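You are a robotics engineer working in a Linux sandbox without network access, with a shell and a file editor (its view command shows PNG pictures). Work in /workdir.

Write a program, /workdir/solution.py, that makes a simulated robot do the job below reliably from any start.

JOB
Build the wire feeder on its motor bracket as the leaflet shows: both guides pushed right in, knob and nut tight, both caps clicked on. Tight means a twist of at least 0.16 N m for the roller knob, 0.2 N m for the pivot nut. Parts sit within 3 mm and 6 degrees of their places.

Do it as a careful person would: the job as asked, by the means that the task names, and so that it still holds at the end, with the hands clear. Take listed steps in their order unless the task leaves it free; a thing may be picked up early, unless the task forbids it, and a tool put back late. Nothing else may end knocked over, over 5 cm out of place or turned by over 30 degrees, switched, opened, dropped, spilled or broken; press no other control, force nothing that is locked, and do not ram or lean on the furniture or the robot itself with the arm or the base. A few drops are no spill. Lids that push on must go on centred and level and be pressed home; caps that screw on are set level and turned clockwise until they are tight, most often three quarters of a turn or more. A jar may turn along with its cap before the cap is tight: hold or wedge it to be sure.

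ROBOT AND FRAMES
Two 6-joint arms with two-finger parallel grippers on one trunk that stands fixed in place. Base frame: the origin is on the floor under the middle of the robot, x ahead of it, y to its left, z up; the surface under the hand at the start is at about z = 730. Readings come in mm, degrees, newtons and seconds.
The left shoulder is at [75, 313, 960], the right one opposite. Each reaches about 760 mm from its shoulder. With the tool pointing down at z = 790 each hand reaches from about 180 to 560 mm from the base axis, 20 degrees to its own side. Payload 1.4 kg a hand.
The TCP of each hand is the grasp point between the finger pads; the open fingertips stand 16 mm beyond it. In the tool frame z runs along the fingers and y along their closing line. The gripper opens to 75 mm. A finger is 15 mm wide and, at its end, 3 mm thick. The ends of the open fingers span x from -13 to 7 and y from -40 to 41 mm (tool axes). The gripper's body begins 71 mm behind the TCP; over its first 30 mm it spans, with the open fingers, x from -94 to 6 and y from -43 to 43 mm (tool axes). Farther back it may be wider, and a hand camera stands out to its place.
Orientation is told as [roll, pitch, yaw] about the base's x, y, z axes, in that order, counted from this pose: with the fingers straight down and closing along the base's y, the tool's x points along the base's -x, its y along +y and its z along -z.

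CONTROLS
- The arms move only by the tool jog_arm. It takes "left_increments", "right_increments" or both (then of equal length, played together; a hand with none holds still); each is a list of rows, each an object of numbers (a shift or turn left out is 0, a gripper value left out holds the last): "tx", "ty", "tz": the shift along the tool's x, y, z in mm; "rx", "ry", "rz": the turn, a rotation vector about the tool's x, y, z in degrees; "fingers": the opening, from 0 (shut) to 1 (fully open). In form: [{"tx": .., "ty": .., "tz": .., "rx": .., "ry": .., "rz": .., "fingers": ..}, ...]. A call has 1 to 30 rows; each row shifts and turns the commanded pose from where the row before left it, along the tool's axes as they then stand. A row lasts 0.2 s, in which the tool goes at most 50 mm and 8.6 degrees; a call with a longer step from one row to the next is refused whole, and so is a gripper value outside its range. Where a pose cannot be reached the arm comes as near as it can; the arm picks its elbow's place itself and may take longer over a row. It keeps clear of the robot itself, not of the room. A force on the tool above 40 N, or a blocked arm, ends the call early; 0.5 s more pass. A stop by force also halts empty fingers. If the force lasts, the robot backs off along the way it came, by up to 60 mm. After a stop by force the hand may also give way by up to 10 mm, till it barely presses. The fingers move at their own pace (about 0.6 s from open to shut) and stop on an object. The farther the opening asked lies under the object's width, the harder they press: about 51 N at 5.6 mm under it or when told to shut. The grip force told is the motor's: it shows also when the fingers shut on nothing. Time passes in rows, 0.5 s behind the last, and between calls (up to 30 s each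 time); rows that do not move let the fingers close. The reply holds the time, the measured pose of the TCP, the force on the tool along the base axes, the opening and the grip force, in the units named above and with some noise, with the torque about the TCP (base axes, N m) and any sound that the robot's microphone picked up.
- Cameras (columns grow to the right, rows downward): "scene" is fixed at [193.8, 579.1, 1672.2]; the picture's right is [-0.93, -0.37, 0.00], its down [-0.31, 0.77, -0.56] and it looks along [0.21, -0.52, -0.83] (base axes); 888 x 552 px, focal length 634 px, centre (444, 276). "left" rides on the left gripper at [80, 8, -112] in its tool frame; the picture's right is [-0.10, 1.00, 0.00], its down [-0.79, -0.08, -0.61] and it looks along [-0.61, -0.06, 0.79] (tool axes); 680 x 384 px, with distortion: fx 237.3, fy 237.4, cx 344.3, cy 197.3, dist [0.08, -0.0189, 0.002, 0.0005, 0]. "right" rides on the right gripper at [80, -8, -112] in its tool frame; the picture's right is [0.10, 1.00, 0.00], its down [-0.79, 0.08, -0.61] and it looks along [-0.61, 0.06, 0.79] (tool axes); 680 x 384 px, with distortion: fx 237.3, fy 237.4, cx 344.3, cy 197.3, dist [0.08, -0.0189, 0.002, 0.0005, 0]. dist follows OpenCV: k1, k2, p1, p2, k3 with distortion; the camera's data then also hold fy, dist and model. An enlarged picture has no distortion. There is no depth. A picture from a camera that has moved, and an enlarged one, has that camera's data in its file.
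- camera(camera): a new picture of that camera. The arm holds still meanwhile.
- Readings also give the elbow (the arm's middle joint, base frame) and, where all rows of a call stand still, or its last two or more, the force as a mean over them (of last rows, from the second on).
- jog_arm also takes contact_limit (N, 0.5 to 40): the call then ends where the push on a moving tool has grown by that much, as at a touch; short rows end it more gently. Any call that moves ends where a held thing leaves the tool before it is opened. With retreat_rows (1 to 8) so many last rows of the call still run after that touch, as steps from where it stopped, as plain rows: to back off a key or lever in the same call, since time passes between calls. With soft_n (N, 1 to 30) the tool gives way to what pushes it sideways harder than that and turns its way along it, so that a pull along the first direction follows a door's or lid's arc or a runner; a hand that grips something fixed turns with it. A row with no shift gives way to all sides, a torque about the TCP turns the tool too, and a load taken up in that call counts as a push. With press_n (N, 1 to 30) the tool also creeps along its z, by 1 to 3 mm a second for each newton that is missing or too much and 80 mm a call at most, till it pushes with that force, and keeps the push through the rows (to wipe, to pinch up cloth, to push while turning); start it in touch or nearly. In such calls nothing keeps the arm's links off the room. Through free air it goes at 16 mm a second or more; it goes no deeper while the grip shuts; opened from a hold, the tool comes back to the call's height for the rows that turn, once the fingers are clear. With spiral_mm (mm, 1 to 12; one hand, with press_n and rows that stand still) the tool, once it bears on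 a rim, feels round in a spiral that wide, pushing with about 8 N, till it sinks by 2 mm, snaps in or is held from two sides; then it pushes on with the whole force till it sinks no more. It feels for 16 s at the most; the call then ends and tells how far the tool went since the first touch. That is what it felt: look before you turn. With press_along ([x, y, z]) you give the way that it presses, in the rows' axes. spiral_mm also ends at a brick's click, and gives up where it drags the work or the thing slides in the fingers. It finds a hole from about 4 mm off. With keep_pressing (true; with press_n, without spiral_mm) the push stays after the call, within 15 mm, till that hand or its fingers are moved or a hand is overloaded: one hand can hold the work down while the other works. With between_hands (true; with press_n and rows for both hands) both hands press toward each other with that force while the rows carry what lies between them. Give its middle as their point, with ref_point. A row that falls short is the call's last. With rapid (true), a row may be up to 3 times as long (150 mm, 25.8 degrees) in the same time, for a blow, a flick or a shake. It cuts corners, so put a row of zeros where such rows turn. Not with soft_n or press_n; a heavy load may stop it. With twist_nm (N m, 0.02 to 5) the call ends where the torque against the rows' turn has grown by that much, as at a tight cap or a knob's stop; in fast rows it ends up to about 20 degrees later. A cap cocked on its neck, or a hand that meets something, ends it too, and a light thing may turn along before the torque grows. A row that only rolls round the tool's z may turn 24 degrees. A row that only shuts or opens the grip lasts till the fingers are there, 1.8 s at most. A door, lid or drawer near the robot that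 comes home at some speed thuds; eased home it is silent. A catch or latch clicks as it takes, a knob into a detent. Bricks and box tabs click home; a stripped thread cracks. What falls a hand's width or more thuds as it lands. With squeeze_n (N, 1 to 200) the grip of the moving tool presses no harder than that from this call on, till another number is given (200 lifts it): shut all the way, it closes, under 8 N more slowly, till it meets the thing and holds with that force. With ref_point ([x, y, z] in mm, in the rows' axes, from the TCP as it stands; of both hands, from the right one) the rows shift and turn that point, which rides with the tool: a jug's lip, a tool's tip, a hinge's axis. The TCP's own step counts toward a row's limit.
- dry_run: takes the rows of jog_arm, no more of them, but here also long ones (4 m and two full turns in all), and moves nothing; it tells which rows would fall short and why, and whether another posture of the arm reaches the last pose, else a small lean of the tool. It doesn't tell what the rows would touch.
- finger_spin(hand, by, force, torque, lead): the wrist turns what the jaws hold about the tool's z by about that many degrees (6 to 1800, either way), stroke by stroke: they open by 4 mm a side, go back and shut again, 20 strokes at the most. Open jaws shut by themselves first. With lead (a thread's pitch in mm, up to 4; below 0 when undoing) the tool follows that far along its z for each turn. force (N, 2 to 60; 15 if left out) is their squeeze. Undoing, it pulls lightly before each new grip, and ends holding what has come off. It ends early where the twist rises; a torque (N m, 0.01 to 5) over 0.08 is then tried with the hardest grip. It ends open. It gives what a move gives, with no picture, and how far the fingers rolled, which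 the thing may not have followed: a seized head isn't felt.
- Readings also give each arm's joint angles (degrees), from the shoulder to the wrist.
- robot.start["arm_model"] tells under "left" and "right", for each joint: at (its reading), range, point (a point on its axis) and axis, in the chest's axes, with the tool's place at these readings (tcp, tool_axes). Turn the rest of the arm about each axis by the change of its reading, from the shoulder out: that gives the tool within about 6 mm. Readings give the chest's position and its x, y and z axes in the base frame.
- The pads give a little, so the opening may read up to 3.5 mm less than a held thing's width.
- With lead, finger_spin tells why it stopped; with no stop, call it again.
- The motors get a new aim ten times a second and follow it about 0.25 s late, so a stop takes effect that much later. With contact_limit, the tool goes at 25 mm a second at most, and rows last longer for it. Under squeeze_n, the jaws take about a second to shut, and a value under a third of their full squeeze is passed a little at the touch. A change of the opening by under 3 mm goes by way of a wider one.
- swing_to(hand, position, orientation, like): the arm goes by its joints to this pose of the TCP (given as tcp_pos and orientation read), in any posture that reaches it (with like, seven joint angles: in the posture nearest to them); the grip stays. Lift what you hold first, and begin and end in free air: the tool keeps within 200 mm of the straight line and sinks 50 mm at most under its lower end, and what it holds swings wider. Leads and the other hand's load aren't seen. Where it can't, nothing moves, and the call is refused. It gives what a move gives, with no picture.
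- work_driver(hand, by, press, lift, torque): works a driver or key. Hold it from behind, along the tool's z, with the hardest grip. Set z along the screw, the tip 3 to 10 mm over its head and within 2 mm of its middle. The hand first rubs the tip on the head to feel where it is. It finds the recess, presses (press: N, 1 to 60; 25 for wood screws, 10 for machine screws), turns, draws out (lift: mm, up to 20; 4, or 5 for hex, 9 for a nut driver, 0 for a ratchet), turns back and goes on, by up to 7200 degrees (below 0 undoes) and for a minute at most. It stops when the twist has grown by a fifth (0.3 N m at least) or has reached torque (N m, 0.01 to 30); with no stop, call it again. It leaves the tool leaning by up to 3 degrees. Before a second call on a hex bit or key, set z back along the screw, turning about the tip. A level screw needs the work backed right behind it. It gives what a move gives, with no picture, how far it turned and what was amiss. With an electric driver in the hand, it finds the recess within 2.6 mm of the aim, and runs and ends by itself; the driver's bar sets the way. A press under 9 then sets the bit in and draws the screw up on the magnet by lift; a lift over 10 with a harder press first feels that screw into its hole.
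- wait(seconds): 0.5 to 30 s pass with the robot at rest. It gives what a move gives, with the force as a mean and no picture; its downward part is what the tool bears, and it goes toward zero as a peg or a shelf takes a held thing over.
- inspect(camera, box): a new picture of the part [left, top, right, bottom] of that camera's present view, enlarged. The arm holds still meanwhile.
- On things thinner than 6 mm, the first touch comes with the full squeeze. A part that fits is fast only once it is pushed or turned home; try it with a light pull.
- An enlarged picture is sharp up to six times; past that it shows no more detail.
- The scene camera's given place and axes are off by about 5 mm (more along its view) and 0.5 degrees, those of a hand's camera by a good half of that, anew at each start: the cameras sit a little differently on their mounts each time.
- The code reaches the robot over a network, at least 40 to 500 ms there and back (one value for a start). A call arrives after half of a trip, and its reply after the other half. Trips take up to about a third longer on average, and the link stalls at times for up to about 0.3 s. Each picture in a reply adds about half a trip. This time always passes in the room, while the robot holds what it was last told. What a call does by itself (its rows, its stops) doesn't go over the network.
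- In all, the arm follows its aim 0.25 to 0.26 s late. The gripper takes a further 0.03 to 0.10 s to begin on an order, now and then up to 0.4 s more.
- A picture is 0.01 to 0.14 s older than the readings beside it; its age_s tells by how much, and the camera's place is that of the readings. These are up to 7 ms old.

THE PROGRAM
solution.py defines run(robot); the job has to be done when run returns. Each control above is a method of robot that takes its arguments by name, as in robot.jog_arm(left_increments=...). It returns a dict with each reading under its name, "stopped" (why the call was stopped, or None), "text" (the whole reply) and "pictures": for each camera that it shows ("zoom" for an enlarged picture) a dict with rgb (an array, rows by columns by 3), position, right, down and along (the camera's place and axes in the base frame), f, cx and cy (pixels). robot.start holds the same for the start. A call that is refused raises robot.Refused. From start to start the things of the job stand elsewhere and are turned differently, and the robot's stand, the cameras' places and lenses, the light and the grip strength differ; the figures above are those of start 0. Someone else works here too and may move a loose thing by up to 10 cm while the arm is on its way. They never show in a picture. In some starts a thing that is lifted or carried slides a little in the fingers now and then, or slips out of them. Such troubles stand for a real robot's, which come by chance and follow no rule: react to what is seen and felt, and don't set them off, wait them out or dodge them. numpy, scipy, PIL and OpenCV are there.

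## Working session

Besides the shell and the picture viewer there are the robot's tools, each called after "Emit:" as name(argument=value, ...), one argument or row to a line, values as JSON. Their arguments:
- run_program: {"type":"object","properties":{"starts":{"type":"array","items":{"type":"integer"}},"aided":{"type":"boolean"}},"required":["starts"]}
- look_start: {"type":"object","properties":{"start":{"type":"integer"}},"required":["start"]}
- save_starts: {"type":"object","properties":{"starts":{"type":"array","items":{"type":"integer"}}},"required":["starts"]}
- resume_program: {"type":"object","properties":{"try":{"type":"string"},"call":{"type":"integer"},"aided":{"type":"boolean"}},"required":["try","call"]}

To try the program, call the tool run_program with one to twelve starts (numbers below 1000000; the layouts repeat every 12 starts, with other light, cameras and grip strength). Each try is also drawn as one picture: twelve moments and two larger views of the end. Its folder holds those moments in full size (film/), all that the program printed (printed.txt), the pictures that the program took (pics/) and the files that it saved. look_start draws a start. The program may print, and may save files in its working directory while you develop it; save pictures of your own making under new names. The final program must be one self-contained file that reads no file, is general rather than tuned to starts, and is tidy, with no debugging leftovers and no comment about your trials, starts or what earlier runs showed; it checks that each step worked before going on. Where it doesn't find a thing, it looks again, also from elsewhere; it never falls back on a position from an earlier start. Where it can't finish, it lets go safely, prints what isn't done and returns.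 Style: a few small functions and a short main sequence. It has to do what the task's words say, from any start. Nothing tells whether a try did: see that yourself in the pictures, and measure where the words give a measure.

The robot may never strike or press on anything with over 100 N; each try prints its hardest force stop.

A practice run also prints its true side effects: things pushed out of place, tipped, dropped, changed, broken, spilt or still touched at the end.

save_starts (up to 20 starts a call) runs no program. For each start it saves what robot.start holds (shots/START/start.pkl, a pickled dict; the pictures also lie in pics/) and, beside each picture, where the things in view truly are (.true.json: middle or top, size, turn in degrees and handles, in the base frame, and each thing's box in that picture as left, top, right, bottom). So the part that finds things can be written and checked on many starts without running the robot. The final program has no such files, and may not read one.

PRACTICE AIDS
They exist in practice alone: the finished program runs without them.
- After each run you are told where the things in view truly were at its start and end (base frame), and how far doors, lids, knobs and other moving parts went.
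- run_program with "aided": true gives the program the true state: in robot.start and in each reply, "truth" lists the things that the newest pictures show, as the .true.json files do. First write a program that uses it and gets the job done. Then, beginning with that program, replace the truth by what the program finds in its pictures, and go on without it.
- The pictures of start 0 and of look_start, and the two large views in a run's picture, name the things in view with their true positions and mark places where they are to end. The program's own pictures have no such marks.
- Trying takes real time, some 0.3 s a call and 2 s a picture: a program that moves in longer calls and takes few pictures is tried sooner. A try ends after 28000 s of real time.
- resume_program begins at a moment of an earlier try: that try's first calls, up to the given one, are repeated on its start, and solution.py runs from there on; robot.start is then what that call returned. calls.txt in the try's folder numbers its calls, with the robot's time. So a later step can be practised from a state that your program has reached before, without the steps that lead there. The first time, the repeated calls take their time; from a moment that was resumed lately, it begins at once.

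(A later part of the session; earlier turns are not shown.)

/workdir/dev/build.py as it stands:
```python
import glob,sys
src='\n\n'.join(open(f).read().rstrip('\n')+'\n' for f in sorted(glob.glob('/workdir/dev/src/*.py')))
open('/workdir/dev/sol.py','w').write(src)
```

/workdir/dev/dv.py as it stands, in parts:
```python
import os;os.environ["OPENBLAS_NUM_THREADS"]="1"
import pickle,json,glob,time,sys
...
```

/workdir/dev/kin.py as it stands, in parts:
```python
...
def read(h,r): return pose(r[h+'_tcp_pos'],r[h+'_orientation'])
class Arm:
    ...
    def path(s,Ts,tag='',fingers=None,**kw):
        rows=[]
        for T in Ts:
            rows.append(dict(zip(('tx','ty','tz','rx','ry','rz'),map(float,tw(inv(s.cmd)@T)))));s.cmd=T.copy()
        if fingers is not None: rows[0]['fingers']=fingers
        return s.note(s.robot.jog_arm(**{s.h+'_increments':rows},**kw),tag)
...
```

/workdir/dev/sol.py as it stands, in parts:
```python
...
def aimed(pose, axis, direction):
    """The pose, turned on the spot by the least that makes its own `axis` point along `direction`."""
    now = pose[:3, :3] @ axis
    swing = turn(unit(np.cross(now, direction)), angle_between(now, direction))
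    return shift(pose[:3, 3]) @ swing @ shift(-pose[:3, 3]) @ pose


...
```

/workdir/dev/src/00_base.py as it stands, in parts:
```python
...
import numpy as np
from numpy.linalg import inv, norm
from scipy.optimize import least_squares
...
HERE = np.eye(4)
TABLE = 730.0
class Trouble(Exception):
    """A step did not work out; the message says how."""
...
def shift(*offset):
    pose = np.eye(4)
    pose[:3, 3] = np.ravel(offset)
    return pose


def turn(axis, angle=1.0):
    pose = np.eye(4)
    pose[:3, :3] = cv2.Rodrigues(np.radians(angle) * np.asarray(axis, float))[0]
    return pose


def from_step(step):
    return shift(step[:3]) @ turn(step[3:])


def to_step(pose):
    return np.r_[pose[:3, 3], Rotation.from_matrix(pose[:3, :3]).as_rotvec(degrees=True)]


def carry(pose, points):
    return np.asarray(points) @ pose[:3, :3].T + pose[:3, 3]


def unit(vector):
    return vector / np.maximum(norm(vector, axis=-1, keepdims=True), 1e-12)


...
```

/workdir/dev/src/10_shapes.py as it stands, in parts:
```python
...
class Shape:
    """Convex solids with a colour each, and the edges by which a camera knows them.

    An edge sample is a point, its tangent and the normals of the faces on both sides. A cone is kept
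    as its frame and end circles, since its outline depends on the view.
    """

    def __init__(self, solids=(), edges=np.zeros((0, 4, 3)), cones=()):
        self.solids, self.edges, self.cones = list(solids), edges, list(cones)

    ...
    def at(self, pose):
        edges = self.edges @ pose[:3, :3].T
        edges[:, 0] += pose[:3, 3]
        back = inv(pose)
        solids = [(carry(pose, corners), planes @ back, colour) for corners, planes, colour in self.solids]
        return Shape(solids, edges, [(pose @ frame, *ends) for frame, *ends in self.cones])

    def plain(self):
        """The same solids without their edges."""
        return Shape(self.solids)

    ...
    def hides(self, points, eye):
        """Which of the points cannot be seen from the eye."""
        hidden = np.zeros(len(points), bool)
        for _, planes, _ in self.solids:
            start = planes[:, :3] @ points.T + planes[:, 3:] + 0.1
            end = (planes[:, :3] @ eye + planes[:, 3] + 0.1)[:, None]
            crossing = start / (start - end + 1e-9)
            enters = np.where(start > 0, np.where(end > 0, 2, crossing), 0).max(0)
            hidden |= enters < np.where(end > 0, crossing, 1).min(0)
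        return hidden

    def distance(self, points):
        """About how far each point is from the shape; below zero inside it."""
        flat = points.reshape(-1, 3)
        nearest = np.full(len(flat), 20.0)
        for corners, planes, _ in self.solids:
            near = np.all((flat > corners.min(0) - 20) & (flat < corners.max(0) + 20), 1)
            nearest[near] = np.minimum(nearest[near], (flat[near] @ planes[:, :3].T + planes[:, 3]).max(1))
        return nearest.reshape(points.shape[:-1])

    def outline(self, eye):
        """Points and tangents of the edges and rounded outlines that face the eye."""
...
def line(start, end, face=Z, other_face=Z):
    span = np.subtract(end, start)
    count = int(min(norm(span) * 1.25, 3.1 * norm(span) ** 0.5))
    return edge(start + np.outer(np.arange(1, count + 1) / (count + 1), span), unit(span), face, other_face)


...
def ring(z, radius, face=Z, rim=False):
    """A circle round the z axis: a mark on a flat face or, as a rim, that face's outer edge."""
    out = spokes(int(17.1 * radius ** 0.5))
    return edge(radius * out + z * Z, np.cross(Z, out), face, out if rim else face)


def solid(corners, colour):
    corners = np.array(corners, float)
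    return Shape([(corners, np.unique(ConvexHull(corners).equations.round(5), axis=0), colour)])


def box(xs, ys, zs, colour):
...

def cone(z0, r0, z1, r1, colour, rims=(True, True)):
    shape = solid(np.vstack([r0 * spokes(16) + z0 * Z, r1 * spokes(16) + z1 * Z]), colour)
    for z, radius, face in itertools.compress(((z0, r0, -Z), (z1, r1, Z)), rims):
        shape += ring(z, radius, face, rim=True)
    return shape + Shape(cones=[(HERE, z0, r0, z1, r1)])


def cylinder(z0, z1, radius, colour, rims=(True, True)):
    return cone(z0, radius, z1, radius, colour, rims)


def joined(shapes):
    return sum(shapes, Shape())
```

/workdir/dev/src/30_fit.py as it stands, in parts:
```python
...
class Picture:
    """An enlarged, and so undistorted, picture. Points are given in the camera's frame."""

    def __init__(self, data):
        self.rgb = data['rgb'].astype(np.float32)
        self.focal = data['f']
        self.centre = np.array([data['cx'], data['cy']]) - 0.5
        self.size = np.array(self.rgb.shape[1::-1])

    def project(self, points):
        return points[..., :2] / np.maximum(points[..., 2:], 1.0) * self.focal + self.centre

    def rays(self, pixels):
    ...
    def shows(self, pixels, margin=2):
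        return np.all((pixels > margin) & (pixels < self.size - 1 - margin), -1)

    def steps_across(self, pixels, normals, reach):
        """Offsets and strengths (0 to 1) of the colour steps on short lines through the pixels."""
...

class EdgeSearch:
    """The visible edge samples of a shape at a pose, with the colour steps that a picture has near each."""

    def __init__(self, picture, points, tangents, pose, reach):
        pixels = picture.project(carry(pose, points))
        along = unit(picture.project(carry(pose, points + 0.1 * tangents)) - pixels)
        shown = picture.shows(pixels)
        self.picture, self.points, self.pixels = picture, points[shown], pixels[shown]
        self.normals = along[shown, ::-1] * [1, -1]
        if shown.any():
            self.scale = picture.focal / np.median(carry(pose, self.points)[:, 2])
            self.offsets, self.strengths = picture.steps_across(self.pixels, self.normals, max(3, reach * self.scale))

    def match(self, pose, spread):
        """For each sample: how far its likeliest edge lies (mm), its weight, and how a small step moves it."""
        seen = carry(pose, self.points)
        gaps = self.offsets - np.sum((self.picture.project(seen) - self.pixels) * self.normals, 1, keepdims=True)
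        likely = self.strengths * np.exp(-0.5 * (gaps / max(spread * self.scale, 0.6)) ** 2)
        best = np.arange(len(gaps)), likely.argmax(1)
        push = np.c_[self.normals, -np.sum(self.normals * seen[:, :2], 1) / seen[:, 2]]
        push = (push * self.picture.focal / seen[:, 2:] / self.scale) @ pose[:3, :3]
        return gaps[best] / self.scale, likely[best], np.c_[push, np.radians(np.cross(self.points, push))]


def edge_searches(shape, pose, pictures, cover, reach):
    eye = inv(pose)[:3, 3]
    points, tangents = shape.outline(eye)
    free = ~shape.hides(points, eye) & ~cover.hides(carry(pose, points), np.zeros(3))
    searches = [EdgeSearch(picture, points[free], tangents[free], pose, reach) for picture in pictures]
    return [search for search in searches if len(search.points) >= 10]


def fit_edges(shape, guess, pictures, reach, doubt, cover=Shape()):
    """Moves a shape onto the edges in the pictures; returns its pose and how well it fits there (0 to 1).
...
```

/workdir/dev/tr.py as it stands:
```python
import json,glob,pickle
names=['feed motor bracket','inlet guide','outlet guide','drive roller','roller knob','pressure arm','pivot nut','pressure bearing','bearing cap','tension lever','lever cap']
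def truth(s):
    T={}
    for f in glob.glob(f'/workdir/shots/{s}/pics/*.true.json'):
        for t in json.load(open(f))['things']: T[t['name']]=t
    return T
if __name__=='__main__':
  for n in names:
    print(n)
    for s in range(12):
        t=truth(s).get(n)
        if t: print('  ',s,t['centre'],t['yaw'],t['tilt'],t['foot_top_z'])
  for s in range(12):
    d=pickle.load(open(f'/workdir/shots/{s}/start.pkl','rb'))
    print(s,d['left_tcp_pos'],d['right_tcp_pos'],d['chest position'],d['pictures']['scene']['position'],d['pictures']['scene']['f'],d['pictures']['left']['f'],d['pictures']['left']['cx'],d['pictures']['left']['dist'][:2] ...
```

```bash
cd /workdir/dev && mkdir -p old && cp -r src sol.py old/ && python3 - <<'E'
import re
s=open('src/10_shapes.py').read()
s=s.replace('Convex solids with a colour each, and','Convex solids, and').replace(', colour)',')').replace(', colour,',',').replace('planes, colour in','planes in').replace('for _, planes, _ in','for _, planes in').replace('for corners, planes, _ in','for corners, planes in')
s=s.replace('''        nearest = np.full(len(flat), 20.0)
        for corners, planes in self.solids:
            near = np.all((flat > corners.min(0) - 20) & (flat < corners.max(0) + 20), 1)
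''','''        nearest = np.full(len(flat), limit, float)
        for corners, planes in self.solids:
            near = np.arange(len(flat))
            for axis in (2, 1, 0):
                along = flat[near, axis]
                near = near[(along > corners[:, axis].min() - limit) & (along < corners[:, axis].max() + limit)]
''').replace('def distance(self, points):','def distance(self, points, limit):').replace('is from the shape; below','is from the shape, up to the limit; below')
open('src/10_shapes.py','w').write(s)
E
cat > src/20_things.py <<'E'
# ---------------------------------------------------------------------------------------------- the things

SHAFT, PIVOT, LEVER_POST = shift(0, -36, 0), shift(-45, 16, 0), shift(47, -46, 0)
BEARING_PIN = shift(45, -22, 0)
NO_RIM, LOWER_RIM, UPPER_RIM = (False, False), (True, False), (False, True)


def bracket_shape():
    """The motor bracket; its origin lies on the table under its middle, and x runs from IN to OUT."""
    base = box((-85, 85), (-80, 80), (0, 4))
    base += joined(ring(4, 3.25).at(shift(x, y, 0)) for x in (-74, 74) for y in (-68, 68))
    stand = box((-28, 28), (-64, -8), (4, 60)) + box((-55, 57), (59, 63), (4, 60))
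    plate = box((-59.8, 59.8), (-64.8, 64.8), (60.4, 65.4))
    plate += joined(ring(66, 3.8).at(shift(x, y, 0)) for x, y in ((-24, -54), (24, -54), (-20, 52), (20, 52)))
    stops = box((-15, 20), (25, 29), (65, 74)) + box((37, 57), (46, 54), (65, 80))
    block = box((44, 60), (-9, 9), (63, 85))
    block += (ring(44, 4.35, -Z) + ring(60, 4.35)).at(shift(0, 0, 78) @ turn(Y, 90))
    blocks = joined(block.at(shift(0, -20, 0) @ turn(Z, angle)) for angle in (0, 180))
    shaft = cylinder(66, 71.2, 8, UPPER_RIM) + cylinder(72, 82, 5, UPPER_RIM) + cylinder(82, 93.5, 3).plain()
    pivot = cylinder(66, 79, 4, NO_RIM) + cylinder(79, 89.5, 3).plain()
    post = cylinder(66, 85.3, 7) + cylinder(86, 101, 3, UPPER_RIM)
    posts = shaft.at(SHAFT) + pivot.at(PIVOT) + post.at(LEVER_POST)
    return base + stand.plain() + plate + stops.plain() + blocks + posts


def guide_shape():
    head = cylinder(0.3, 15.2, 7) + cone(15.2, 7, 16, 6.3, NO_RIM) + ring(16, 2.7)
    return head + cylinder(-29, 0.3, 4, NO_RIM) + cone(-38, 1.7, -29, 4, LOWER_RIM)


def roller_shape():
    body = cylinder(0.75, 11.25, 15) + cone(11.25, 15, 12, 14.4, UPPER_RIM) + ring(12, 5.96)
    groove = ring(4.6, 15, rim=True) + ring(6.5, 15, rim=True)
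    return body + groove + cone(0, 14.4, 0.75, 15, NO_RIM)


def knob_shape():
    top = cylinder(14, 16.1, 12.7) + cone(16.1, 12.7, 17, 12, UPPER_RIM)
    return ring(0, 3.9, -Z) + cylinder(0, 5.5, 8, LOWER_RIM) + cylinder(5.5, 13.3, 13.5) + top


def arm_shape():
    hub = cylinder(0, 13.7, 9) + ring(14, 4.4) + ring(0, 4.4, -Z)
    bar = box((7, 102), (-6, 6), (0, 12.5)) + box((35, 55), (-31, -5), (0, 7))
    pin = cylinder(7, 24.2, 4, UPPER_RIM) + cone(24.2, 4, 25.3, 2.75, UPPER_RIM)
    fork = box((83, 101.5), (-6, 6), (12.5, 20))
    fork += box((83, 88.3), (-6, 6), (20, 28.7)) + box((96, 101.5), (-6, 6), (20, 28.7))
    return hub + bar + pin.at(BEARING_PIN) + fork


def nut_shape():
    top = cone(14.2, 12.5, 15, 11.9, UPPER_RIM) + ring(15, 3.94)
    return ring(0, 3.9, -Z) + cylinder(0, 5, 7, LOWER_RIM) + cylinder(5, 14.2, 12.5) + top


def bearing_shape():
    face = cone(8.6, 13, 9, 12.4, NO_RIM) + ring(9, 10.64) + ring(9, 6.54) + ring(9, 4.42)
    return cone(0, 12.4, 0.4, 13, NO_RIM) + cylinder(0.4, 8.6, 13) + face


def cap_shape():
    groove = ring(8.28, 7, rim=True) + ring(9.54, 7, rim=True)
    return ring(0, 4, -Z) + cylinder(0.4, 11, 7) + groove + cone(11, 7, 12, 6.35, UPPER_RIM)


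def lever_shape():
    """The tension lever; its origin lies under its eye, and its rod runs along x."""
    eye = cylinder(0.2, 7.8, 7.8) + ring(8, 3.5) + ring(0, 3.5, -Z)
    rod = cylinder(6, 72, 3, NO_RIM) + cylinder(72, 80.6, 6.6, LOWER_RIM) + cylinder(80.6, 109.3, 10)
    return eye + rod.at(shift(0, 0, 4) @ turn(Y, 90))


@dataclass(eq=False)
class Part:
    """A part, which goes onto its seat along its own -z."""
    name: str
    shape: Shape
    colour: str
    seat: np.ndarray            # its place on the bracket
    travel: float               # from the first touch to the seat
    width: float                # between the fingers
    grip: tuple                 # the ends of the line along which the pads may hold it
    push: float = 6.0           # the force that seats it
    round: bool = True          # its turn about z does not matter
    height: float = 0.0         # given if it fits either way up
    torque: float = 0.0         # given if it screws on
    pose: np.ndarray = None     # where it was last seen, while it is loose


def leaflet():
    """The parts in the order in which they go on."""
    arm = PIVOT @ shift(0, 0, 66)
    return [
        Part('inlet guide', guide_shape(), 'blue', shift(-60, -20, 78) @ turn(Y, -90), 38, 14, (6 * Z, 16 * Z)),
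        Part('outlet guide', guide_shape(), 'yellow', shift(60, -20, 78) @ turn(Y, 90), 38, 14, (6 * Z, 16 * Z)),
        Part('drive roller', roller_shape(), 'grey', SHAFT @ shift(0, 0, 72), 22, 30, (Z, 11 * Z), height=12),
        Part('roller knob', knob_shape(), 'grey', SHAFT @ shift(0, 0, 84), 10, 27, (5 * Z, 14 * Z), torque=0.16),
        Part('pressure arm', arm_shape(), 'grey', arm, 24, 18, (Z, 13 * Z), round=False),
        Part('pivot nut', nut_shape(), 'yellow', PIVOT @ shift(0, 0, 80), 10, 25, (5 * Z, 14 * Z), torque=0.2),
        Part('pressure bearing', bearing_shape(), 'red', arm @ BEARING_PIN @ shift(0, 0, 7.5), 18, 26,
             (0.5 * Z, 8.5 * Z), height=9),
        Part('bearing cap', cap_shape(), 'grey', arm @ BEARING_PIN @ shift(0, 0, 16.5), 9, 14, (Z, 11 * Z), push=20),
        Part('tension lever', lever_shape(), 'red', LEVER_POST @ shift(0, 0, 86) @ turn(Z, 90), 16, 16,
             (0.5 * Z, 7.5 * Z), round=False, height=8),
        Part('lever cap', cap_shape(), 'yellow', LEVER_POST @ shift(0, 0, 94), 8, 14, (Z, 11 * Z), push=20),
    ]


def finger_sections(opening):
    """Corners of a finger's cross-sections in the tool's frame, from its tip to its root."""
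    sections = ((16, -5.5, 6.2, 3), (-13, -33, 5.8, 8.5), (-52, -95, 5.8, 26), (-71, -95, 5.8, 26))
    return np.array([[(x, opening / 2 + y, z) for x in (back, front) for y in (0, thick)]
                     for z, back, front, thick in sections])


def fingers_shape(opening):
    sections = finger_sections(opening)
    return joined(solid(np.vstack(sections[k:k + 2]) * [1, side, 1]) for k in (0, 1) for side in (-1, 1))


def finger_edges(opening):
    """The edges of the fingers that their own camera sees."""
    edges = np.array([[(5, 0, 16), (-5, 0, 16)], [(-6.84, -0.35, 14), (-33.2, 0.91, -14)],
                      [(5.59, 3.27, 14), (5.61, 7.69, -10.9)], [(5.61, 7.69, -10.9), (5.47, 20, -40)],
                      [(6.15, 0, 15.5), (6.15, 2.5, 15.5)]]) + opening / 2 * Y
    return joined(line(*(ends * [1, side, 1]), X, X) for ends in edges for side in (-1, 1))
E
cat > src/35_search.py <<'E'
def edge_maps(picture, shrink, border):
    """How strongly each place of the shrunk picture looks like an edge, for eight directions."""
    small = cv2.resize(picture.rgb, None, fx=shrink, fy=shrink, interpolation=cv2.INTER_AREA)
    slope = (cv2.Sobel(small, -1, 1, 0) + 1j * cv2.Sobel(small, -1, 0, 1)) / 4
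    doubled = np.sum(slope ** 2, 2)
    strength = np.maximum(np.sqrt(np.abs(doubled)) - 5, 0)
    maps = []
    for angle in np.arange(8) * np.pi / 4:
        fitting = strength / (strength + 20) * np.maximum(np.cos(np.angle(doubled) - angle), 0) ** 2
        maps.append(np.pad(cv2.GaussianBlur(cv2.dilate(fitting, np.ones((3, 3))) + fitting, (0, 0), 0.7), border))
    return np.array(maps, np.float32) / 2


def slide_onto_edges(shape, guesses, picture, slack, grain, cover):
    """Slides each guess across the view, by up to `slack`, to where it matches best; the best comes first."""
    shrink = min(1.0, guesses[0][2, 3] / picture.focal / grain)
    span = int(slack / grain) + 1
    windows = sliding_window_view(edge_maps(picture, shrink, span + 1), (2 * span + 1,) * 2, (1, 2))
    scored = []
    for guess in guesses:
        points, pixels, normals = visible_edges(shape, guess, picture, cover, most=240)
        if len(points) >= 10:
            ways = np.round(np.arctan2(normals[:, 1], normals[:, 0]) * 8 / np.pi).astype(int) % 8
            columns, rows = (pixels * shrink).astype(int).T + 1
            _, score, _, best = cv2.minMaxLoc(windows[ways, rows, columns].sum(0) / (len(points) + 5))
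            across = (np.array(best) - span) / shrink * carry(guess, points)[:, 2].mean() / picture.focal
            scored.append((score, shift(*across, 0) @ guess))
    return [guess for _, guess in sorted(scored, key=lambda entry: -entry[0])]


def best_fit(shape, guesses, picture, slack, doubt, cover=Shape(), grain=0.6, tries=3):
    """The pose near one of the guesses at which the shape fits the picture best, and how well it does."""
    to_camera = inv(picture.camera)
    cover = (cover + picture.cover).at(to_camera)
    starts = slide_onto_edges(shape, to_camera @ guesses, picture, slack, grain, cover)[:tries]
    fits = [fit_edges(shape, start, picture, reach * grain, doubt, cover) for start in starts for reach in (2, 5)]
    pose, quality = max(fits, key=lambda fit: fit[1], default=(HERE, 0.0))
    return picture.camera @ pose, quality
E
python3 - <<'E'
s=open('src/30_fit.py').read()
s=s.replace('''"""An enlarged, and so undistorted, picture. Points are given in the camera's frame."""

    def __init__(self, data):
''','''"""An enlarged, and so undistorted, picture with the camera's pose and the fingers that cover part of it."""

    def __init__(self, data, camera, cover):
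        self.camera, self.cover = camera, cover
''')
a=s.index('class EdgeSearch');b=s.index('    def match')
s=s[:a]+'''def visible_edges(shape, pose, picture, cover, most=1500):
    """The shape's edge samples that the picture shows, with their pixels and normals; in the camera's frame."""
    eye = inv(pose)[:3, 3]
    points, tangents = shape.outline(eye)
    kept = np.flatnonzero(picture.shows(picture.project(carry(pose, points))))
    kept = kept[::1 + len(kept) // most]
    kept = kept[~shape.hides(points[kept], eye) & ~cover.hides(carry(pose, points[kept]), np.zeros(3))]
    pixels = picture.project(carry(pose, points[kept]))
    along = unit(picture.project(carry(pose, points[kept] + 0.1 * tangents[kept])) - pixels)
    return points[kept], pixels, along[:, ::-1] * [1, -1]


class EdgeSearch:
    """The colour steps that a picture has near each of some edge samples."""

    def __init__(self, picture, samples, pose, reach):
        self.picture = picture
        self.points, self.pixels, self.normals = samples
        self.scale = picture.focal / np.median(carry(pose, self.points)[:, 2])
        self.offsets, self.strengths = picture.steps_across(self.pixels, self.normals, max(3, reach * self.scale))

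'''+s[b:]
a=s.index('def edge_searches')
s=s[:a]+'''def fit_edges(shape, guess, picture, reach, doubt, cover):
    """Moves a shape onto the picture's edges; returns its pose in the camera's frame and how well it fits (0 to 1).

    `reach` is how far off the edges may lie, `doubt` how far off the guess may be along and about the shape's
    own axes, and `cover` what else stands before the camera.
    """
    pose, quality = guess, 0.0
    hold = np.diag(1 / np.square(doubt, dtype=float))
    for span in np.geomspace(reach, 0.6, 2 + int(np.log2(reach / 0.6))):
        samples = visible_edges(shape, pose, picture, cover)
        if len(samples[0]) < 10:
            return guess, 0.0
        search = EdgeSearch(picture, samples, pose, span)
        for spread in span * np.array([0.6, 0.45, 0.35, 0.25]):
            gaps, weights, moves = search.match(pose, spread)
            weighted = moves.T * weights / (4 * spread) ** 2
            strayed = to_step(inv(guess) @ pose)
            pose = pose @ from_step(np.linalg.solve(weighted @ moves + hold, weighted @ gaps - hold @ strayed))
            quality = np.minimum(2 * weights, 1).mean()
    return pose, quality
'''
open('src/30_fit.py','w').write(s)
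s=open('src/00_base.py').read()
s=s.replace('from numpy.linalg','from numpy.lib.stride_tricks import sliding_window_view\nfrom numpy.linalg')
open('src/00_base.py','w').write(s)
E
cat > src/40_arm.py <<'E'
# ---------------------------------------------------------------------------------------------- the arms

DOWN = np.diag([-1.0, 1, -1, 1])
WRIST_TO_TCP = np.array([44, 0, 166.3])
JOINT_AXES = np.array([Z, Y, Y, Y, X, Z])
JOINT_RANGES = np.array([[-100, 100], [-60, 115], [22, 172], [-88, 88], [-88, 88], [-118, 118]])
JOINT_STIFFNESS = np.radians([80, 80, 80, 20, 10, 5])


def link_poses(side, joints):
    """The poses of an arm's six links and of its tool; `side` is 1 for the left arm and -1 for the right one."""
    steps = (60, 300 * side, 960), (20, 0, 0), (0, 0, 264), (245, 0, 60), (0, 0, -74), (0, 0, 0)
    poses = [HERE]
    for step, axis, angle in zip(steps, JOINT_AXES, joints - [0, 0, 90, 90, 0, 0]):
        poses.append(poses[-1] @ shift(step) @ turn(axis, angle))
    return poses[1:] + [poses[-1] @ DOWN @ shift(WRIST_TO_TCP)]


def tool_pose(side, joints):
    return link_poses(side, joints)[-1]


def joints_for(side, poses):
    """The joint angles for one tool pose or many; NaN where a pose is out of reach."""
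    wrist = poses[..., :3, 3] - poses[..., :3, :3] @ WRIST_TO_TCP - [60, 300 * side, 960]
    heading = np.arctan2(wrist[..., 1], wrist[..., 0])
    cos, sin = np.cos(heading)[..., None], np.sin(heading)[..., None]
    axes = poses[..., :3, :3] * [-1, 1, -1]
    ahead, aside = cos * axes[..., 0, :] + sin * axes[..., 1, :], cos * axes[..., 1, :] - sin * axes[..., 0, :]
    pitch = np.arctan2(ahead[..., 2], axes[..., 2, 2])
    out = np.hypot(wrist[..., 0], wrist[..., 1]) - 20 + 74 * np.sin(pitch)
    up = wrist[..., 2] + 74 * np.cos(pitch)
    upper, fore = 264, np.hypot(245, 60)
    with np.errstate(invalid='ignore'):
        bend = np.arccos((out ** 2 + up ** 2 - upper ** 2 - fore ** 2) / (2 * upper * fore))
    shoulder = np.arctan2(out, up) - np.arctan2(fore * np.sin(bend), upper + fore * np.cos(bend))
    elbow = bend + np.arctan2(60, 245)
    lean, roll = np.arcsin(np.clip(-aside[..., 2], -1, 1)), np.arctan2(aside[..., 0], aside[..., 1])
    return np.degrees(np.stack([heading, shoulder, elbow, pitch - shoulder - elbow + np.pi, lean, roll], -1))


def camera_pose(data):
    pose = shift(data['position'])
    pose[:3, :3] = Rotation.from_matrix(np.transpose([data['right'], data['down'], data['along']])).as_matrix()
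    return pose


class Hand:
    """An arm with its gripper and camera. Its poses and joints are the readings, corrected by `offsets`."""

    def __init__(self, robot, name):
        self.robot, self.name, self.side = robot, name, 1 if name == 'left' else -1
        self.offsets = np.zeros(6)
        self.friction = np.array([0.28, 0.9, 0.5, 0.5, 0.4, 0.4])
        self.lens = robot.start['pictures'][name]
        self.note(robot.start)
        self.ordered = self.motors
        self.mount = inv(self.pose) @ camera_pose(self.lens)

    def note(self, reply):
        told = {key: reply[f'{self.name}_{key}'] for key in ('tcp_pos', 'orientation', 'gripper_width')}
        axes = Rotation.from_euler('xyz', told['orientation'], degrees=True).as_rotvec(degrees=True)
        self.motors = joints_for(self.side, shift(told['tcp_pos']) @ turn(axes) @ DOWN)
        self.opening, self.reply = told['gripper_width'], reply

    @property
    def joints(self):
        return self.motors + self.offsets

    @property
    def pose(self):
        return tool_pose(self.side, self.joints)

    def leeway(self, poses):
        """How many degrees the joints have to spare at these tool poses; below zero out of reach."""
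        motors = joints_for(self.side, poses) - self.offsets
        return np.nan_to_num(np.minimum(motors - JOINT_RANGES[:, 0], JOINT_RANGES[:, 1] - motors).min(-1), nan=-90)

    def send(self, orders, **options):
        """Leads the motors' aim through these joint angles, in as many rows as that takes."""
        aims = [self.ordered]
        for order in orders:
            step = to_step(inv(tool_pose(self.side, aims[-1])) @ tool_pose(self.side, order))
            aims += list(np.linspace(aims[-1], order, 2 + int(max(norm(step[:3]) / 46, norm(step[3:]) / 8.2)))[1:])
        for first in range(0, len(aims) - 1, 30):
            batch = aims[first:first + 31]
            steps = [to_step(inv(a) @ b) for a, b in itertools.pairwise(tool_pose(self.side, aim) for aim in batch)]
            rows = [dict(zip(('tx', 'ty', 'tz', 'rx', 'ry', 'rz'), step.tolist())) for step in steps]
            self.ordered = batch[-1]
            self.jog(rows, **options)

    def jog(self, rows, **options):
        self.note(self.robot.jog_arm(**{f'{self.name}_increments': rows}, **options))
        if self.reply['stopped']:
            self.ordered = self.motors
            raise Trouble(self.reply['stopped'])

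    def drive(self, path, force=(0, 0, 0), **options):
        """Follows a path of joint angles, aiming ahead by what the joints' friction and the wanted force take."""
        start, links = self.joints, link_poses(self.side, path[-1])
        levers = [np.cross(link[:3, :3] @ axis, links[-1][:3, 3] - link[:3, 3]) for link, axis in zip(links, JOINT_AXES)]
        ways = np.clip(np.diff([start, *path], axis=0) * len(path) / 0.1, -1, 1)
        self.send(path - self.offsets + ways * self.friction + np.dot(levers, force) / 1000 / JOINT_STIFFNESS, **options)

    def follow(self, poses, **options):
        poses = np.array(poses)
        if self.leeway(poses).min() < -2:
            raise Trouble(f'the {self.name} hand cannot reach that far')
        self.drive(joints_for(self.side, poses), **options)

    def move(self, pose, pace=25, **options):
        """Goes straight to a pose, by `pace` mm a row."""
        start = self.pose
        step = to_step(inv(start) @ pose)
        shares = np.linspace(0, 1, 2 + int(max(norm(step[:3]) / pace, norm(step[3:]) / 6)))[1:]
        self.follow([start @ from_step(share * step) for share in shares], **options)

    def raised(self, pose, height):
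        """A pose above this one with the whole hand over `height`, drawn in as far as the arm's reach demands."""
        pose = shift(0, 0, max(0, height - carry(pose, HAND_POINTS)[:, 2].min())) @ pose
        inward = unit(([60, 300 * self.side, 0] - pose[:3, 3]) * [1, 1, 0])
        options = [shift(pose[:3, 3] + back * inward) @ turn(np.cross(Z, inward), lean) @ shift(-pose[:3, 3]) @ pose
                   for back in (0, 20, 40, 80) for lean in (0, 4, 8, 14, 22, 32, 45)]
        return options[np.argmax(self.leeway(np.array(options)) > 0)]

    def travel(self, pose, height=TABLE + 125):
        """Goes to a pose by way of the given height: straight up, across by the joints, and straight down."""
        up, down = self.raised(self.pose, height), self.raised(pose, height)
        ends = joints_for(self.side, np.array([self.pose, up, down, pose]))
        across = np.linspace(ends[1], ends[2], 2 + int(norm(ends[2] - ends[1]) / 8))
        across = [self.raised(tool_pose(self.side, joints), height - 5) for joints in across]
        rise, descent = ([low @ from_step(share * to_step(inv(low) @ high)) for share in (0.08, 0.3, 0.65)]
                         if norm(high - low) > 5 else [] for low, high in ((self.pose, up), (pose, down)))
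        poses = np.array(rise + across + descent[::-1])
        self.follow([*poses[self.leeway(poses) > -2], pose])

    def open_to(self, width):
        self.jog([{'fingers': float(np.clip(width / 75, 0, 1))}])

    def snap(self, points, margin):
        """A picture that shows these points and `margin` mm round them, as large as it can."""
        camera, lens = self.pose @ self.mount, self.lens
        seen = carry(inv(camera), points)
        seen = np.vstack([seen + margin * side for side in (X, -X, Y, -Y)])
        rays = np.clip(seen / np.maximum(seen[:, 2:], 1), [-1.3, -0.8, 1], [1.3, 0.8, 1])
        matrix = np.array([[lens['f'], 0, lens['cx']], [0, lens['fy'], lens['cy']], [0, 0, 1]])
        pixels = cv2.projectPoints(rays, np.zeros(3), np.zeros(3), matrix, np.array(lens['dist']))[0][:, 0]
        whole = np.array(lens['rgb'].shape[1::-1])
        half = whole / 2 * np.clip(np.max(np.ptp(pixels, axis=0) / whole), 1 / 6, 1)
        middle = np.clip((pixels.min(0) + pixels.max(0)) / 2, half, whole - half)
        reply = self.robot.inspect(camera=self.name, box=[*(middle - half).tolist(), *(middle + half).tolist()])
        return Picture(reply['pictures']['zoom'], camera, fingers_shape(self.opening).at(self.pose))


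def finger_points(opening, section, spacing):
    """Points over both faces of both fingers, between one cross-section and the next."""
    low, high = finger_sections(opening)[section:section + 2]
    rows = np.linspace(low, high, 1 + int(abs(high[0, 2] - low[0, 2]) / spacing))
    points = np.vstack([np.linspace(row[:2], row[2:], 2 + int(np.ptp(row[:, 0]) / spacing)).reshape(-1, 3) for row in rows])
    return np.vstack([points, points * [1, -1, 1]])


BODY_POINTS = np.vstack([finger_points(45, 1, 19), list(itertools.product((-94, -44, 6), (-45, 0, 45), (-71, -100))),
                         list(itertools.product((74, 102), (-22, 22), (-108, -134)))])
HAND_POINTS = np.vstack([BODY_POINTS, [(0, -40, 16), (0, 40, 16)]])
E
cat > src/50_plan.py <<'E'
# ---------------------------------------------------------------------------------------------- choosing grips

SPINS = np.arange(0, 360, 15)
TILTS = np.arange(-180, 180, 7.5)


def grips(part):
    """Tool poses in the part's frame, by spin about its z, tilt about the closing line and place of the pads.

    Also returns what each tilt and place costs: the shorter the line that the pads hold, the more.
    """
    places = [(point, depth) for point in np.linspace(*part.grip, 7)[1:-1] for depth in (11, 13)]
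    poses = np.array([[shift(point) @ turn(Y, tilt) @ DOWN @ shift(0, 0, -depth) for point, depth in places]
                      for tilt in TILTS])
    x, _, z, _ = np.moveaxis(inv(poses) @ np.c_[np.linspace(*part.grip, 20), np.ones(20)].T, -2, 0)
    held = np.clip(np.minimum(np.minimum(16 - z, 6 - x), (x - z + 21) * 0.7) / 4, 0, 1).mean(-1)
    return np.array([turn(Z, spin) for spin in SPINS])[:, None, None] @ poses, 1.5 / (held + 0.01)


def reach_costs(hand, tools, opening, obstacles, floor):
    """What it costs to have the tool at each of these poses; infinite where it is out of reach or hits something."""
    costs = np.full(tools.shape[:-2], np.inf)
    able = (tools[..., 2, 2] < -0.55) & (np.abs(tools[..., 2, 1]) < 0.3)
    able[able] = hand.leeway(tools[able]) > 4
    tools = tools[able]
    total = (np.degrees(np.arccos(-tools[:, 2, 2].clip(-1, 1))) / 25) ** 2 + (tools[:, 2, 1] / 0.15) ** 2
    total += 15 / hand.leeway(tools)
    for points, least, ample in ((finger_points(opening, 0, 5), 0.7, 5), (BODY_POINTS, 3, 15)):
        points = points @ tools[:, :3, :3].transpose(0, 2, 1) + tools[:, None, :3, 3]
        gap = obstacles.distance(points, ample).min(1)
        above = points[..., 2].min(1) - floor
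        total += np.where(np.minimum(gap, above) < least, np.inf, 6 * (1 - gap / ample) ** 2)
        total += np.maximum(2.5 - above / least, 0)
    costs[able] = total
    return costs
E
python3 build.py && python3 -c "
import sol,time,numpy as np
P=sol.leaflet();print(len(sol.BODY_POINTS),len(sol.finger_points(20,0,5)));t=time.time();g,c=sol.grips(P[2]);print(g.shape,c[24],time.time()-t)"
```

```text
90 156
(24, 48, 10, 4, 4) [1.50013159 1.65073849 1.6129793  1.96461397 1.88866799 2.48041775
 2.35650796 3.36349331 3.13244184 5.20706456] 0.009888172149658203
```

```bash
cd /workdir/dev && cat > src/60_bench.py <<'E'
# ---------------------------------------------------------------------------------------------- the bench

PLATE = np.array([(x, y, z) for x in (-55, 55) for y in (-58, 58) for z in (66, 85)], float)


class Bench:
    """What is known of the work: the hands, the bracket with all that is on it, and the loose parts."""

    def __init__(self, robot):
        self.hands = [Hand(robot, 'left'), Hand(robot, 'right')]
        self.parts, self.mounted = leaflet(), []
        self.bare_bracket, self.bracket = bracket_shape(), None

    def assembly(self):
        return self.bare_bracket + joined(part.shape.plain().at(part.seat) for part in self.mounted)

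    def obstacles(self, but=None):
        loose = [part.shape.plain().at(part.pose) for part in self.parts if part.pose is not None and part is not but]
        return joined([self.assembly().plain().at(self.bracket), *loose])

    def make_way_for(self, hand):
        for other in self.hands:
            if other is not hand:
                park(other)


def park(hand):
    place = shift(230, 440 * hand.side, 960) @ turn(Z, 40 * hand.side) @ DOWN
    if norm(hand.pose[:3, 3] - place[:3, 3]) > 30:
        hand.travel(place)


def calibrate_mount(hand):
    """Finds where the camera sits on the hand, from how it sees the open fingers."""
    edges = finger_edges(hand.opening)
    picture = hand.snap(carry(hand.pose, edges.edges[:, 0]), 5)
    picture.cover = Shape()
    guesses = [hand.pose @ shift(x, 0, -x) for x in (0, -3, 3)]
    tool, quality = best_fit(edges, guesses, picture, 10, (6, 6, 6, 0.001, 0.001, 0.001))
    log('mount', hand.name, to_step(inv(hand.pose) @ tool), quality)
    if quality > 0.4:
        hand.mount = inv(tool) @ picture.camera


def see_bracket(bench, hand, cover=Shape(), slack=6):
    """Finds the bracket near where it was. Returns the picture."""
    shape = bench.assembly()
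    picture = hand.snap(carry(bench.bracket, PLATE), slack)
    pose, quality = best_fit(shape, [bench.bracket], picture, slack, (9, 9, 9, 3, 3, 3), cover, grain=1)
    log('bracket', hand.name, to_step(inv(bench.bracket) @ pose), quality)
    if quality < 0.3:
        raise Trouble('the bracket is not where it was')
    bench.bracket = pose
    return picture


def bracket_views(hand, bracket, count):
    """Tool poses from which the camera sees the bracket, in postures as unlike each other as can be."""
    top = carry(bracket, 70 * Z)
    heading = np.degrees(np.arctan2(top[1] - 300 * hand.side, top[0] - 60))
    poses = np.array([shift(top) @ turn(Z, heading) @ turn(Y, -lean) @ turn(X, aside) @ turn(Z, roll) @ DOWN @ shift(back)
                      for lean in (0, 15, -15, 30) for aside in (0, -15, 15) for roll in (0, -80, 80)
                      for back in ((-20, 0, -95), (90, 0, -110))])
    poses = poses[(hand.leeway(poses) > 8) & [carry(pose, HAND_POINTS)[:, 2].min() > TABLE + 125 for pose in poses]]
    joints, chosen = joints_for(hand.side, poses) * [2, 2, 1, 1, 2, 1], [0]
    while len(chosen) < count:
        chosen.append(norm(joints[:, None] - joints[chosen], axis=2).min(1).argmax())
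    return poses[[0] + sorted(chosen[1:], key=lambda k: joints[k, 5])]


def fit_offsets(bench, sightings):
    """Finds the joints' offsets with which all sightings agree on one level bracket; returns the largest misfit."""
    def level(place):
        return shift(place[0], place[1], TABLE) @ turn(Z, place[2])

    def misfits(values):
        offsets = dict(zip(bench.hands, values[3:].reshape(2, 6)))
        gaps = [to_step(inv(level(values) @ shift(70 * Z)) @ tool_pose(hand.side, motors + offsets[hand]) @ seen @ shift(70 * Z))
                for hand, motors, seen in sightings]
        return np.r_[np.ravel(np.array(gaps) * [1, 1, 1, 3, 3, 3]), values[3:] / 3]

    heading = np.degrees(np.arctan2(bench.bracket[1, 0], bench.bracket[0, 0]))
    found = least_squares(misfits, np.r_[bench.bracket[:2, 3], heading, np.zeros(12)], loss='soft_l1', f_scale=2)
    bench.bracket = level(found.x)
    for hand, offsets in zip(bench.hands, found.x[3:].reshape(2, 6)):
        hand.offsets = offsets
    log('offsets', found.x, found.fun[:-12].reshape(-1, 6).std(0))
    return np.abs(found.fun[:-12]).max()


def calibrate(bench):
    sightings = []
    for hand in bench.hands:
        bench.make_way_for(hand)
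        for view in bracket_views(hand, bench.bracket, 6):
            first = all(other is not hand for other, *_ in sightings)
            hand.travel(hand.raised(view, TABLE + 165) if first else view)
            if first:
                calibrate_mount(hand)
            see_bracket(bench, hand, slack=45 if first else 20)
            sightings.append((hand, hand.motors, inv(hand.pose) @ bench.bracket))
            fit_offsets(bench, sightings)


def spun_level(part, pose, across=None):
    """A round part's pose, spun so that its y comes nearest to `across` (level if that is not given)."""
    if not part.round:
        return pose
    x, y, _ = (np.cross(Z, pose[:3, 2]) if across is None else across) @ pose[:3, :3]
    return pose @ turn(Z, np.degrees(np.arctan2(-x, y)))


def see_loose(bench, hand, part, slack):
    picture = hand.snap(carry(part.pose, part.shape.corners()), slack + 3)
    doubt = (5, 5, 5, 5, 5, 0.001 if part.round else 5)
    pose, quality = best_fit(part.shape, [part.pose], picture, slack, doubt, bench.obstacles(but=part))
    log('loose', part.name, pose[:3, 3], pose[:3, 2], 'moved', pose[:3, 3] - part.pose[:3, 3], quality)
    if quality < 0.3:
        raise Trouble(f'the {part.name} is not where it was')
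    part.pose = pose


def see_held(hand, part, held):
    """The part's pose in the tool's frame, measured near where it is thought to be."""
    picture = hand.snap(carry(hand.pose @ held, part.shape.corners()), 6)
    doubt = (4, 0.5, 4, 0.5, 5, 0.001 if part.round else 5)
    guesses = [hand.pose @ shift(11 * Z) @ turn(Y, tilt) @ shift(-11 * Z) @ held for tilt in (0, -8, 8)]
    pose, quality = best_fit(part.shape, guesses, picture, 4, doubt)
    log('held', part.name, (inv(hand.pose) @ pose)[:3, 3], to_step(inv(hand.pose @ held) @ pose), quality)
    if quality < 0.2:
        raise Trouble(f'the {part.name} is not to be seen between the fingers')
    return inv(hand.pose) @ pose


def seats(part):
    """The seat, and the same turned over for a part that fits either way up."""
    return [part.seat, part.seat @ shift(part.height * Z) @ turn(X, 180)][:2 if part.height else 1]


def seat_costs(bench, hand, part, tools):
    obstacles = bench.assembly().at(bench.bracket)
    lift = shift(bench.bracket[:3, :3] @ part.seat[:3, 2] * (part.travel + 12) + 10 * Z)
    costs = []
    for seat in seats(part):
        poses = bench.bracket @ seat @ tools
        costs.append(np.where(hand.leeway(lift @ poses) > 2, reach_costs(hand, poses, part.width + 5, obstacles, TABLE), np.inf))
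    return np.array(costs)


def plan(bench, part):
    tools, holds = grips(part)
    best = np.inf,
    floor = carry(part.pose, part.shape.corners())[:, 2].min()
    pose = spun_level(part, part.pose)
    for hand in bench.hands:
        here = reach_costs(hand, pose @ tools, part.width + 14, bench.obstacles(but=part), floor) + holds
        there = seat_costs(bench, hand, part, tools).min(0)
        total = here + (there.min(0) if part.round else there + np.where(SPINS % 180, np.inf, 0)[:, None, None])
        if total.min() < best[0]:
            k = np.unravel_index(total.argmin(), total.shape)
            best = total.min(), hand, inv(part.pose) @ pose @ tools[k], k
    log('plan', part.name, best[0], best[1].name, SPINS[best[3][0]], TILTS[best[3][1]], best[3][2])
    return best[1:3]


def pick(bench, hand, part, grip):
    bench.make_way_for(hand)
    hand.open_to(part.width + 14)
    hand.travel(hand.raised(part.pose @ grip, TABLE + 60))
    see_loose(bench, hand, part, 15)
    hand.move(shift(20 * Z) @ part.pose @ grip)
    see_loose(bench, hand, part, 5)
    hand.move(part.pose @ grip, pace=8)
    log('at grip', to_step(inv(part.pose @ grip) @ hand.pose))
    held = inv(hand.pose) @ part.pose
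    hand.open_to(0)
    log('closed', hand.opening, hand.reply[hand.name + '_gripper_force'])
    if not -4 < hand.opening - part.width < 2:
        raise Trouble(f'the fingers missed the {part.name}')
    hand.move(shift(30 * Z) @ hand.pose)
    held = spun_level(part, aimed(shift(0, -held[1, 3], 0) @ held, Z, held[:3, 2] * [1, 0, 1]), Y)
    return see_held(hand, part, held)


def bring(bench, hand, part, held):
    """Brings the held part to just before its first touch; returns its goal on the bracket and its pose in the hand."""
    spins = np.array([turn(Z, spin) for spin in (range(0, 360, 5) if part.round else [0])])
    costs = seat_costs(bench, hand, part, spins @ inv(held))
    way_up, spin = np.unravel_index(costs.argmin(), costs.shape)
    goal, out = seats(part)[way_up] @ spins[spin], part.seat[:3, 2]
    log('bring', costs.min(), spin * 5)
    hand.travel(bench.bracket @ shift((part.travel + 10) * out) @ goal @ inv(held))
    for k in range(6):
        see_bracket(bench, hand, part.shape.at(hand.pose @ held))
        held = see_held(hand, part, held)
        off = to_step(inv(bench.bracket @ goal) @ hand.pose @ held)
        log('off', off, 'q', hand.motors)
        if k and norm(off[:2]) < 0.7:
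            break
        hand.move(bench.bracket @ shift((part.travel + 3) * out) @ goal @ inv(held), pace=5)
    return goal, held
E
cat > dbg.py <<'E'
"""dev harness: logging, overlays, checkpoints"""
import os;os.environ["OPENBLAS_NUM_THREADS"]="1"
import sys,pickle,time,glob,json,importlib.util,shutil
import numpy as np,cv2
cv2.setNumThreads(1)
np.set_printoptions(precision=2,suppress=True,linewidth=200)
import sol
from sol import *
import tr
S=dict(calls=0,time=0,out=None)
def log(*a):
    if S['out'] is None: S['out']=open('o.txt','w')
    print(f"[{S['calls']}]",*[f'{x:.2f}' if isinstance(x,(float,np.floating)) else x for x in a],file=S['out'],flush=True)
sol.log=log
class Rob:
    def __init__(s,r): s.r=r;s.start=r.start;s.Refused=r.Refused
    def __getattr__(s,n):
        if n.startswith('_') or n=='r': raise AttributeError(n)
        def f(**k):
            S['calls']+=1;r=getattr(s.r,n)(**k);S['time']=r.get('time',S['time']);return r
        return f
    def __getstate__(s): return {}
def draw(pic,shape,pose,cover=Shape(),k=1,im=None,col=(0,255,0)):
    if im is None: im=cv2.resize(pic.rgb.astype(np.uint8),None,fx=k,fy=k,interpolation=cv2.INTER_CUBIC)
    C=inv(pic.camera)
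    for u in (visible_edges(shape,C@pose,pic,(cover+pic.cover).at(C))[1]+.5)*k-.5:
        cv2.circle(im,tuple(np.round(u*16).astype(int)),8,col,-1,cv2.LINE_AA,4)
    return im
def spy():
    orig=sol.best_fit;os.makedirs('fit',exist_ok=True)
    def best_fit(shape,guesses,picture,slack,doubt,cover=Shape(),**k):
        T,q=orig(shape,guesses,picture,slack,doubt,cover,**k)
        n=f"fit/{S['calls']:04d}"
        while os.path.exists(n+'.jpg'): n+='x'
        im=draw(picture,shape,T,cover);cv2.putText(im,f'{q:.2f}',(5,35),0,.6,(255,255,0),1);cv2.imwrite(n+'.jpg',im[...,::-1])
        pickle.dump(dict(guesses=np.array(guesses)[:12],camera=picture.camera,slack=slack,doubt=doubt,k=k,T=T,q=q,cover=(cover+picture.cover).plain()),open(n+'.pkl','wb'))
        return T,q
    sol.best_fit=best_fit
    jog=sol.Hand.jog;J=open('jog.txt','w')
    def j(s,rows,**o):
        a=s.motors
        try: return jog(s,rows,**o)
        finally: print(json.dumps([S['calls'],s.name,S['time'],len(rows),*[np.round(x,3).tolist() for x in(a,s.ordered,s.motors)],s.opening,s.reply[s.name+'_force'],s.reply[s.name+'_torque'],extra(s.reply)]),file=J,flush=True)
    sol.Hand.jog=j
def extra(r): return [l for l in r['text'].split('\n') if not l.startswith(('time','left','right','chest'))]
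def start_no(): return int(os.getcwd().split('start')[-1].split('_')[0])
def checkpoint(tag,*state):
    pickle.dump(state,open(f"ck_{S['calls']}.pkl",'wb'));log('CHECKPOINT',tag,'t',S['time'],'cpu',time.process_time())
def restore(robot,run,call):
    state=pickle.load(open(f'/workdir/runs/{run}/ck_{call}.pkl','rb'));S['calls']=call
    for h in state[0].hands: h.robot=robot;h.note(robot.start)
    return state
def true_pose(part,t):
    W=shift(t['centre'])@turn(Z,t['yaw']);c=part.shape.corners();c=(c.max(0)+c.min(0))/2
    if 'guide' in part.name: return W@turn(Z,180 if 'outlet' in part.name else 0)@turn(Y,-84)@shift(-c)
    if part.name=='tension lever': return W@turn(Z,90)@turn(Y,-4)@shift(-c)
    return W@shift(-c)
def cheat(bench):
    T=tr.truth(start_no()%12);t=T['feed motor bracket'];bench.bracket=shift(*t['centre'][:2],730)@turn(Z,t['yaw'])
    for p in bench.parts: p.pose=true_pose(p,T[p.name])
E
python3 build.py
cat > ../solution.py <<'E'
import sys; sys.path.insert(0,'/workdir/dev')
from dbg import *
def run(robot):
    robot=Rob(robot);spy();b=Bench(robot);cheat(b)
    calibrate(b);checkpoint('cal',b)
    for part in b.parts[:4]:
        hand,grip=plan(b,part)
        held=pick(b,hand,part,grip);part.pose=None
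        goal,held=bring(b,hand,part,held);out=part.seat[:3,2]
        checkpoint(part.name,b,hand,part,goal,held)
        if part.torque: break
        for d,f in [(part.travel-3,0),(part.travel-8,0),(part.travel-16,0),(5,0),(0,3),(0,8)]:
            hand.move(b.bracket@shift(d*out)@goal@inv(held),pace=4,force=-f*b.bracket[:3,:3]@out)
            log('in',d,f,to_step(inv(b.bracket@goal)@hand.pose@held),hand.reply[hand.name+'_force'],extra(hand.reply))
        see_bracket(b,hand,part.shape.at(hand.pose@held));log('end',to_step(inv(b.bracket@goal)@hand.pose@held))
        hand.move(hand.pose);hand.open_to(part.width+8);b.mounted.append(part)
        hand.move(hand.raised(hand.pose,850))
E
```

```text
(no output)
```

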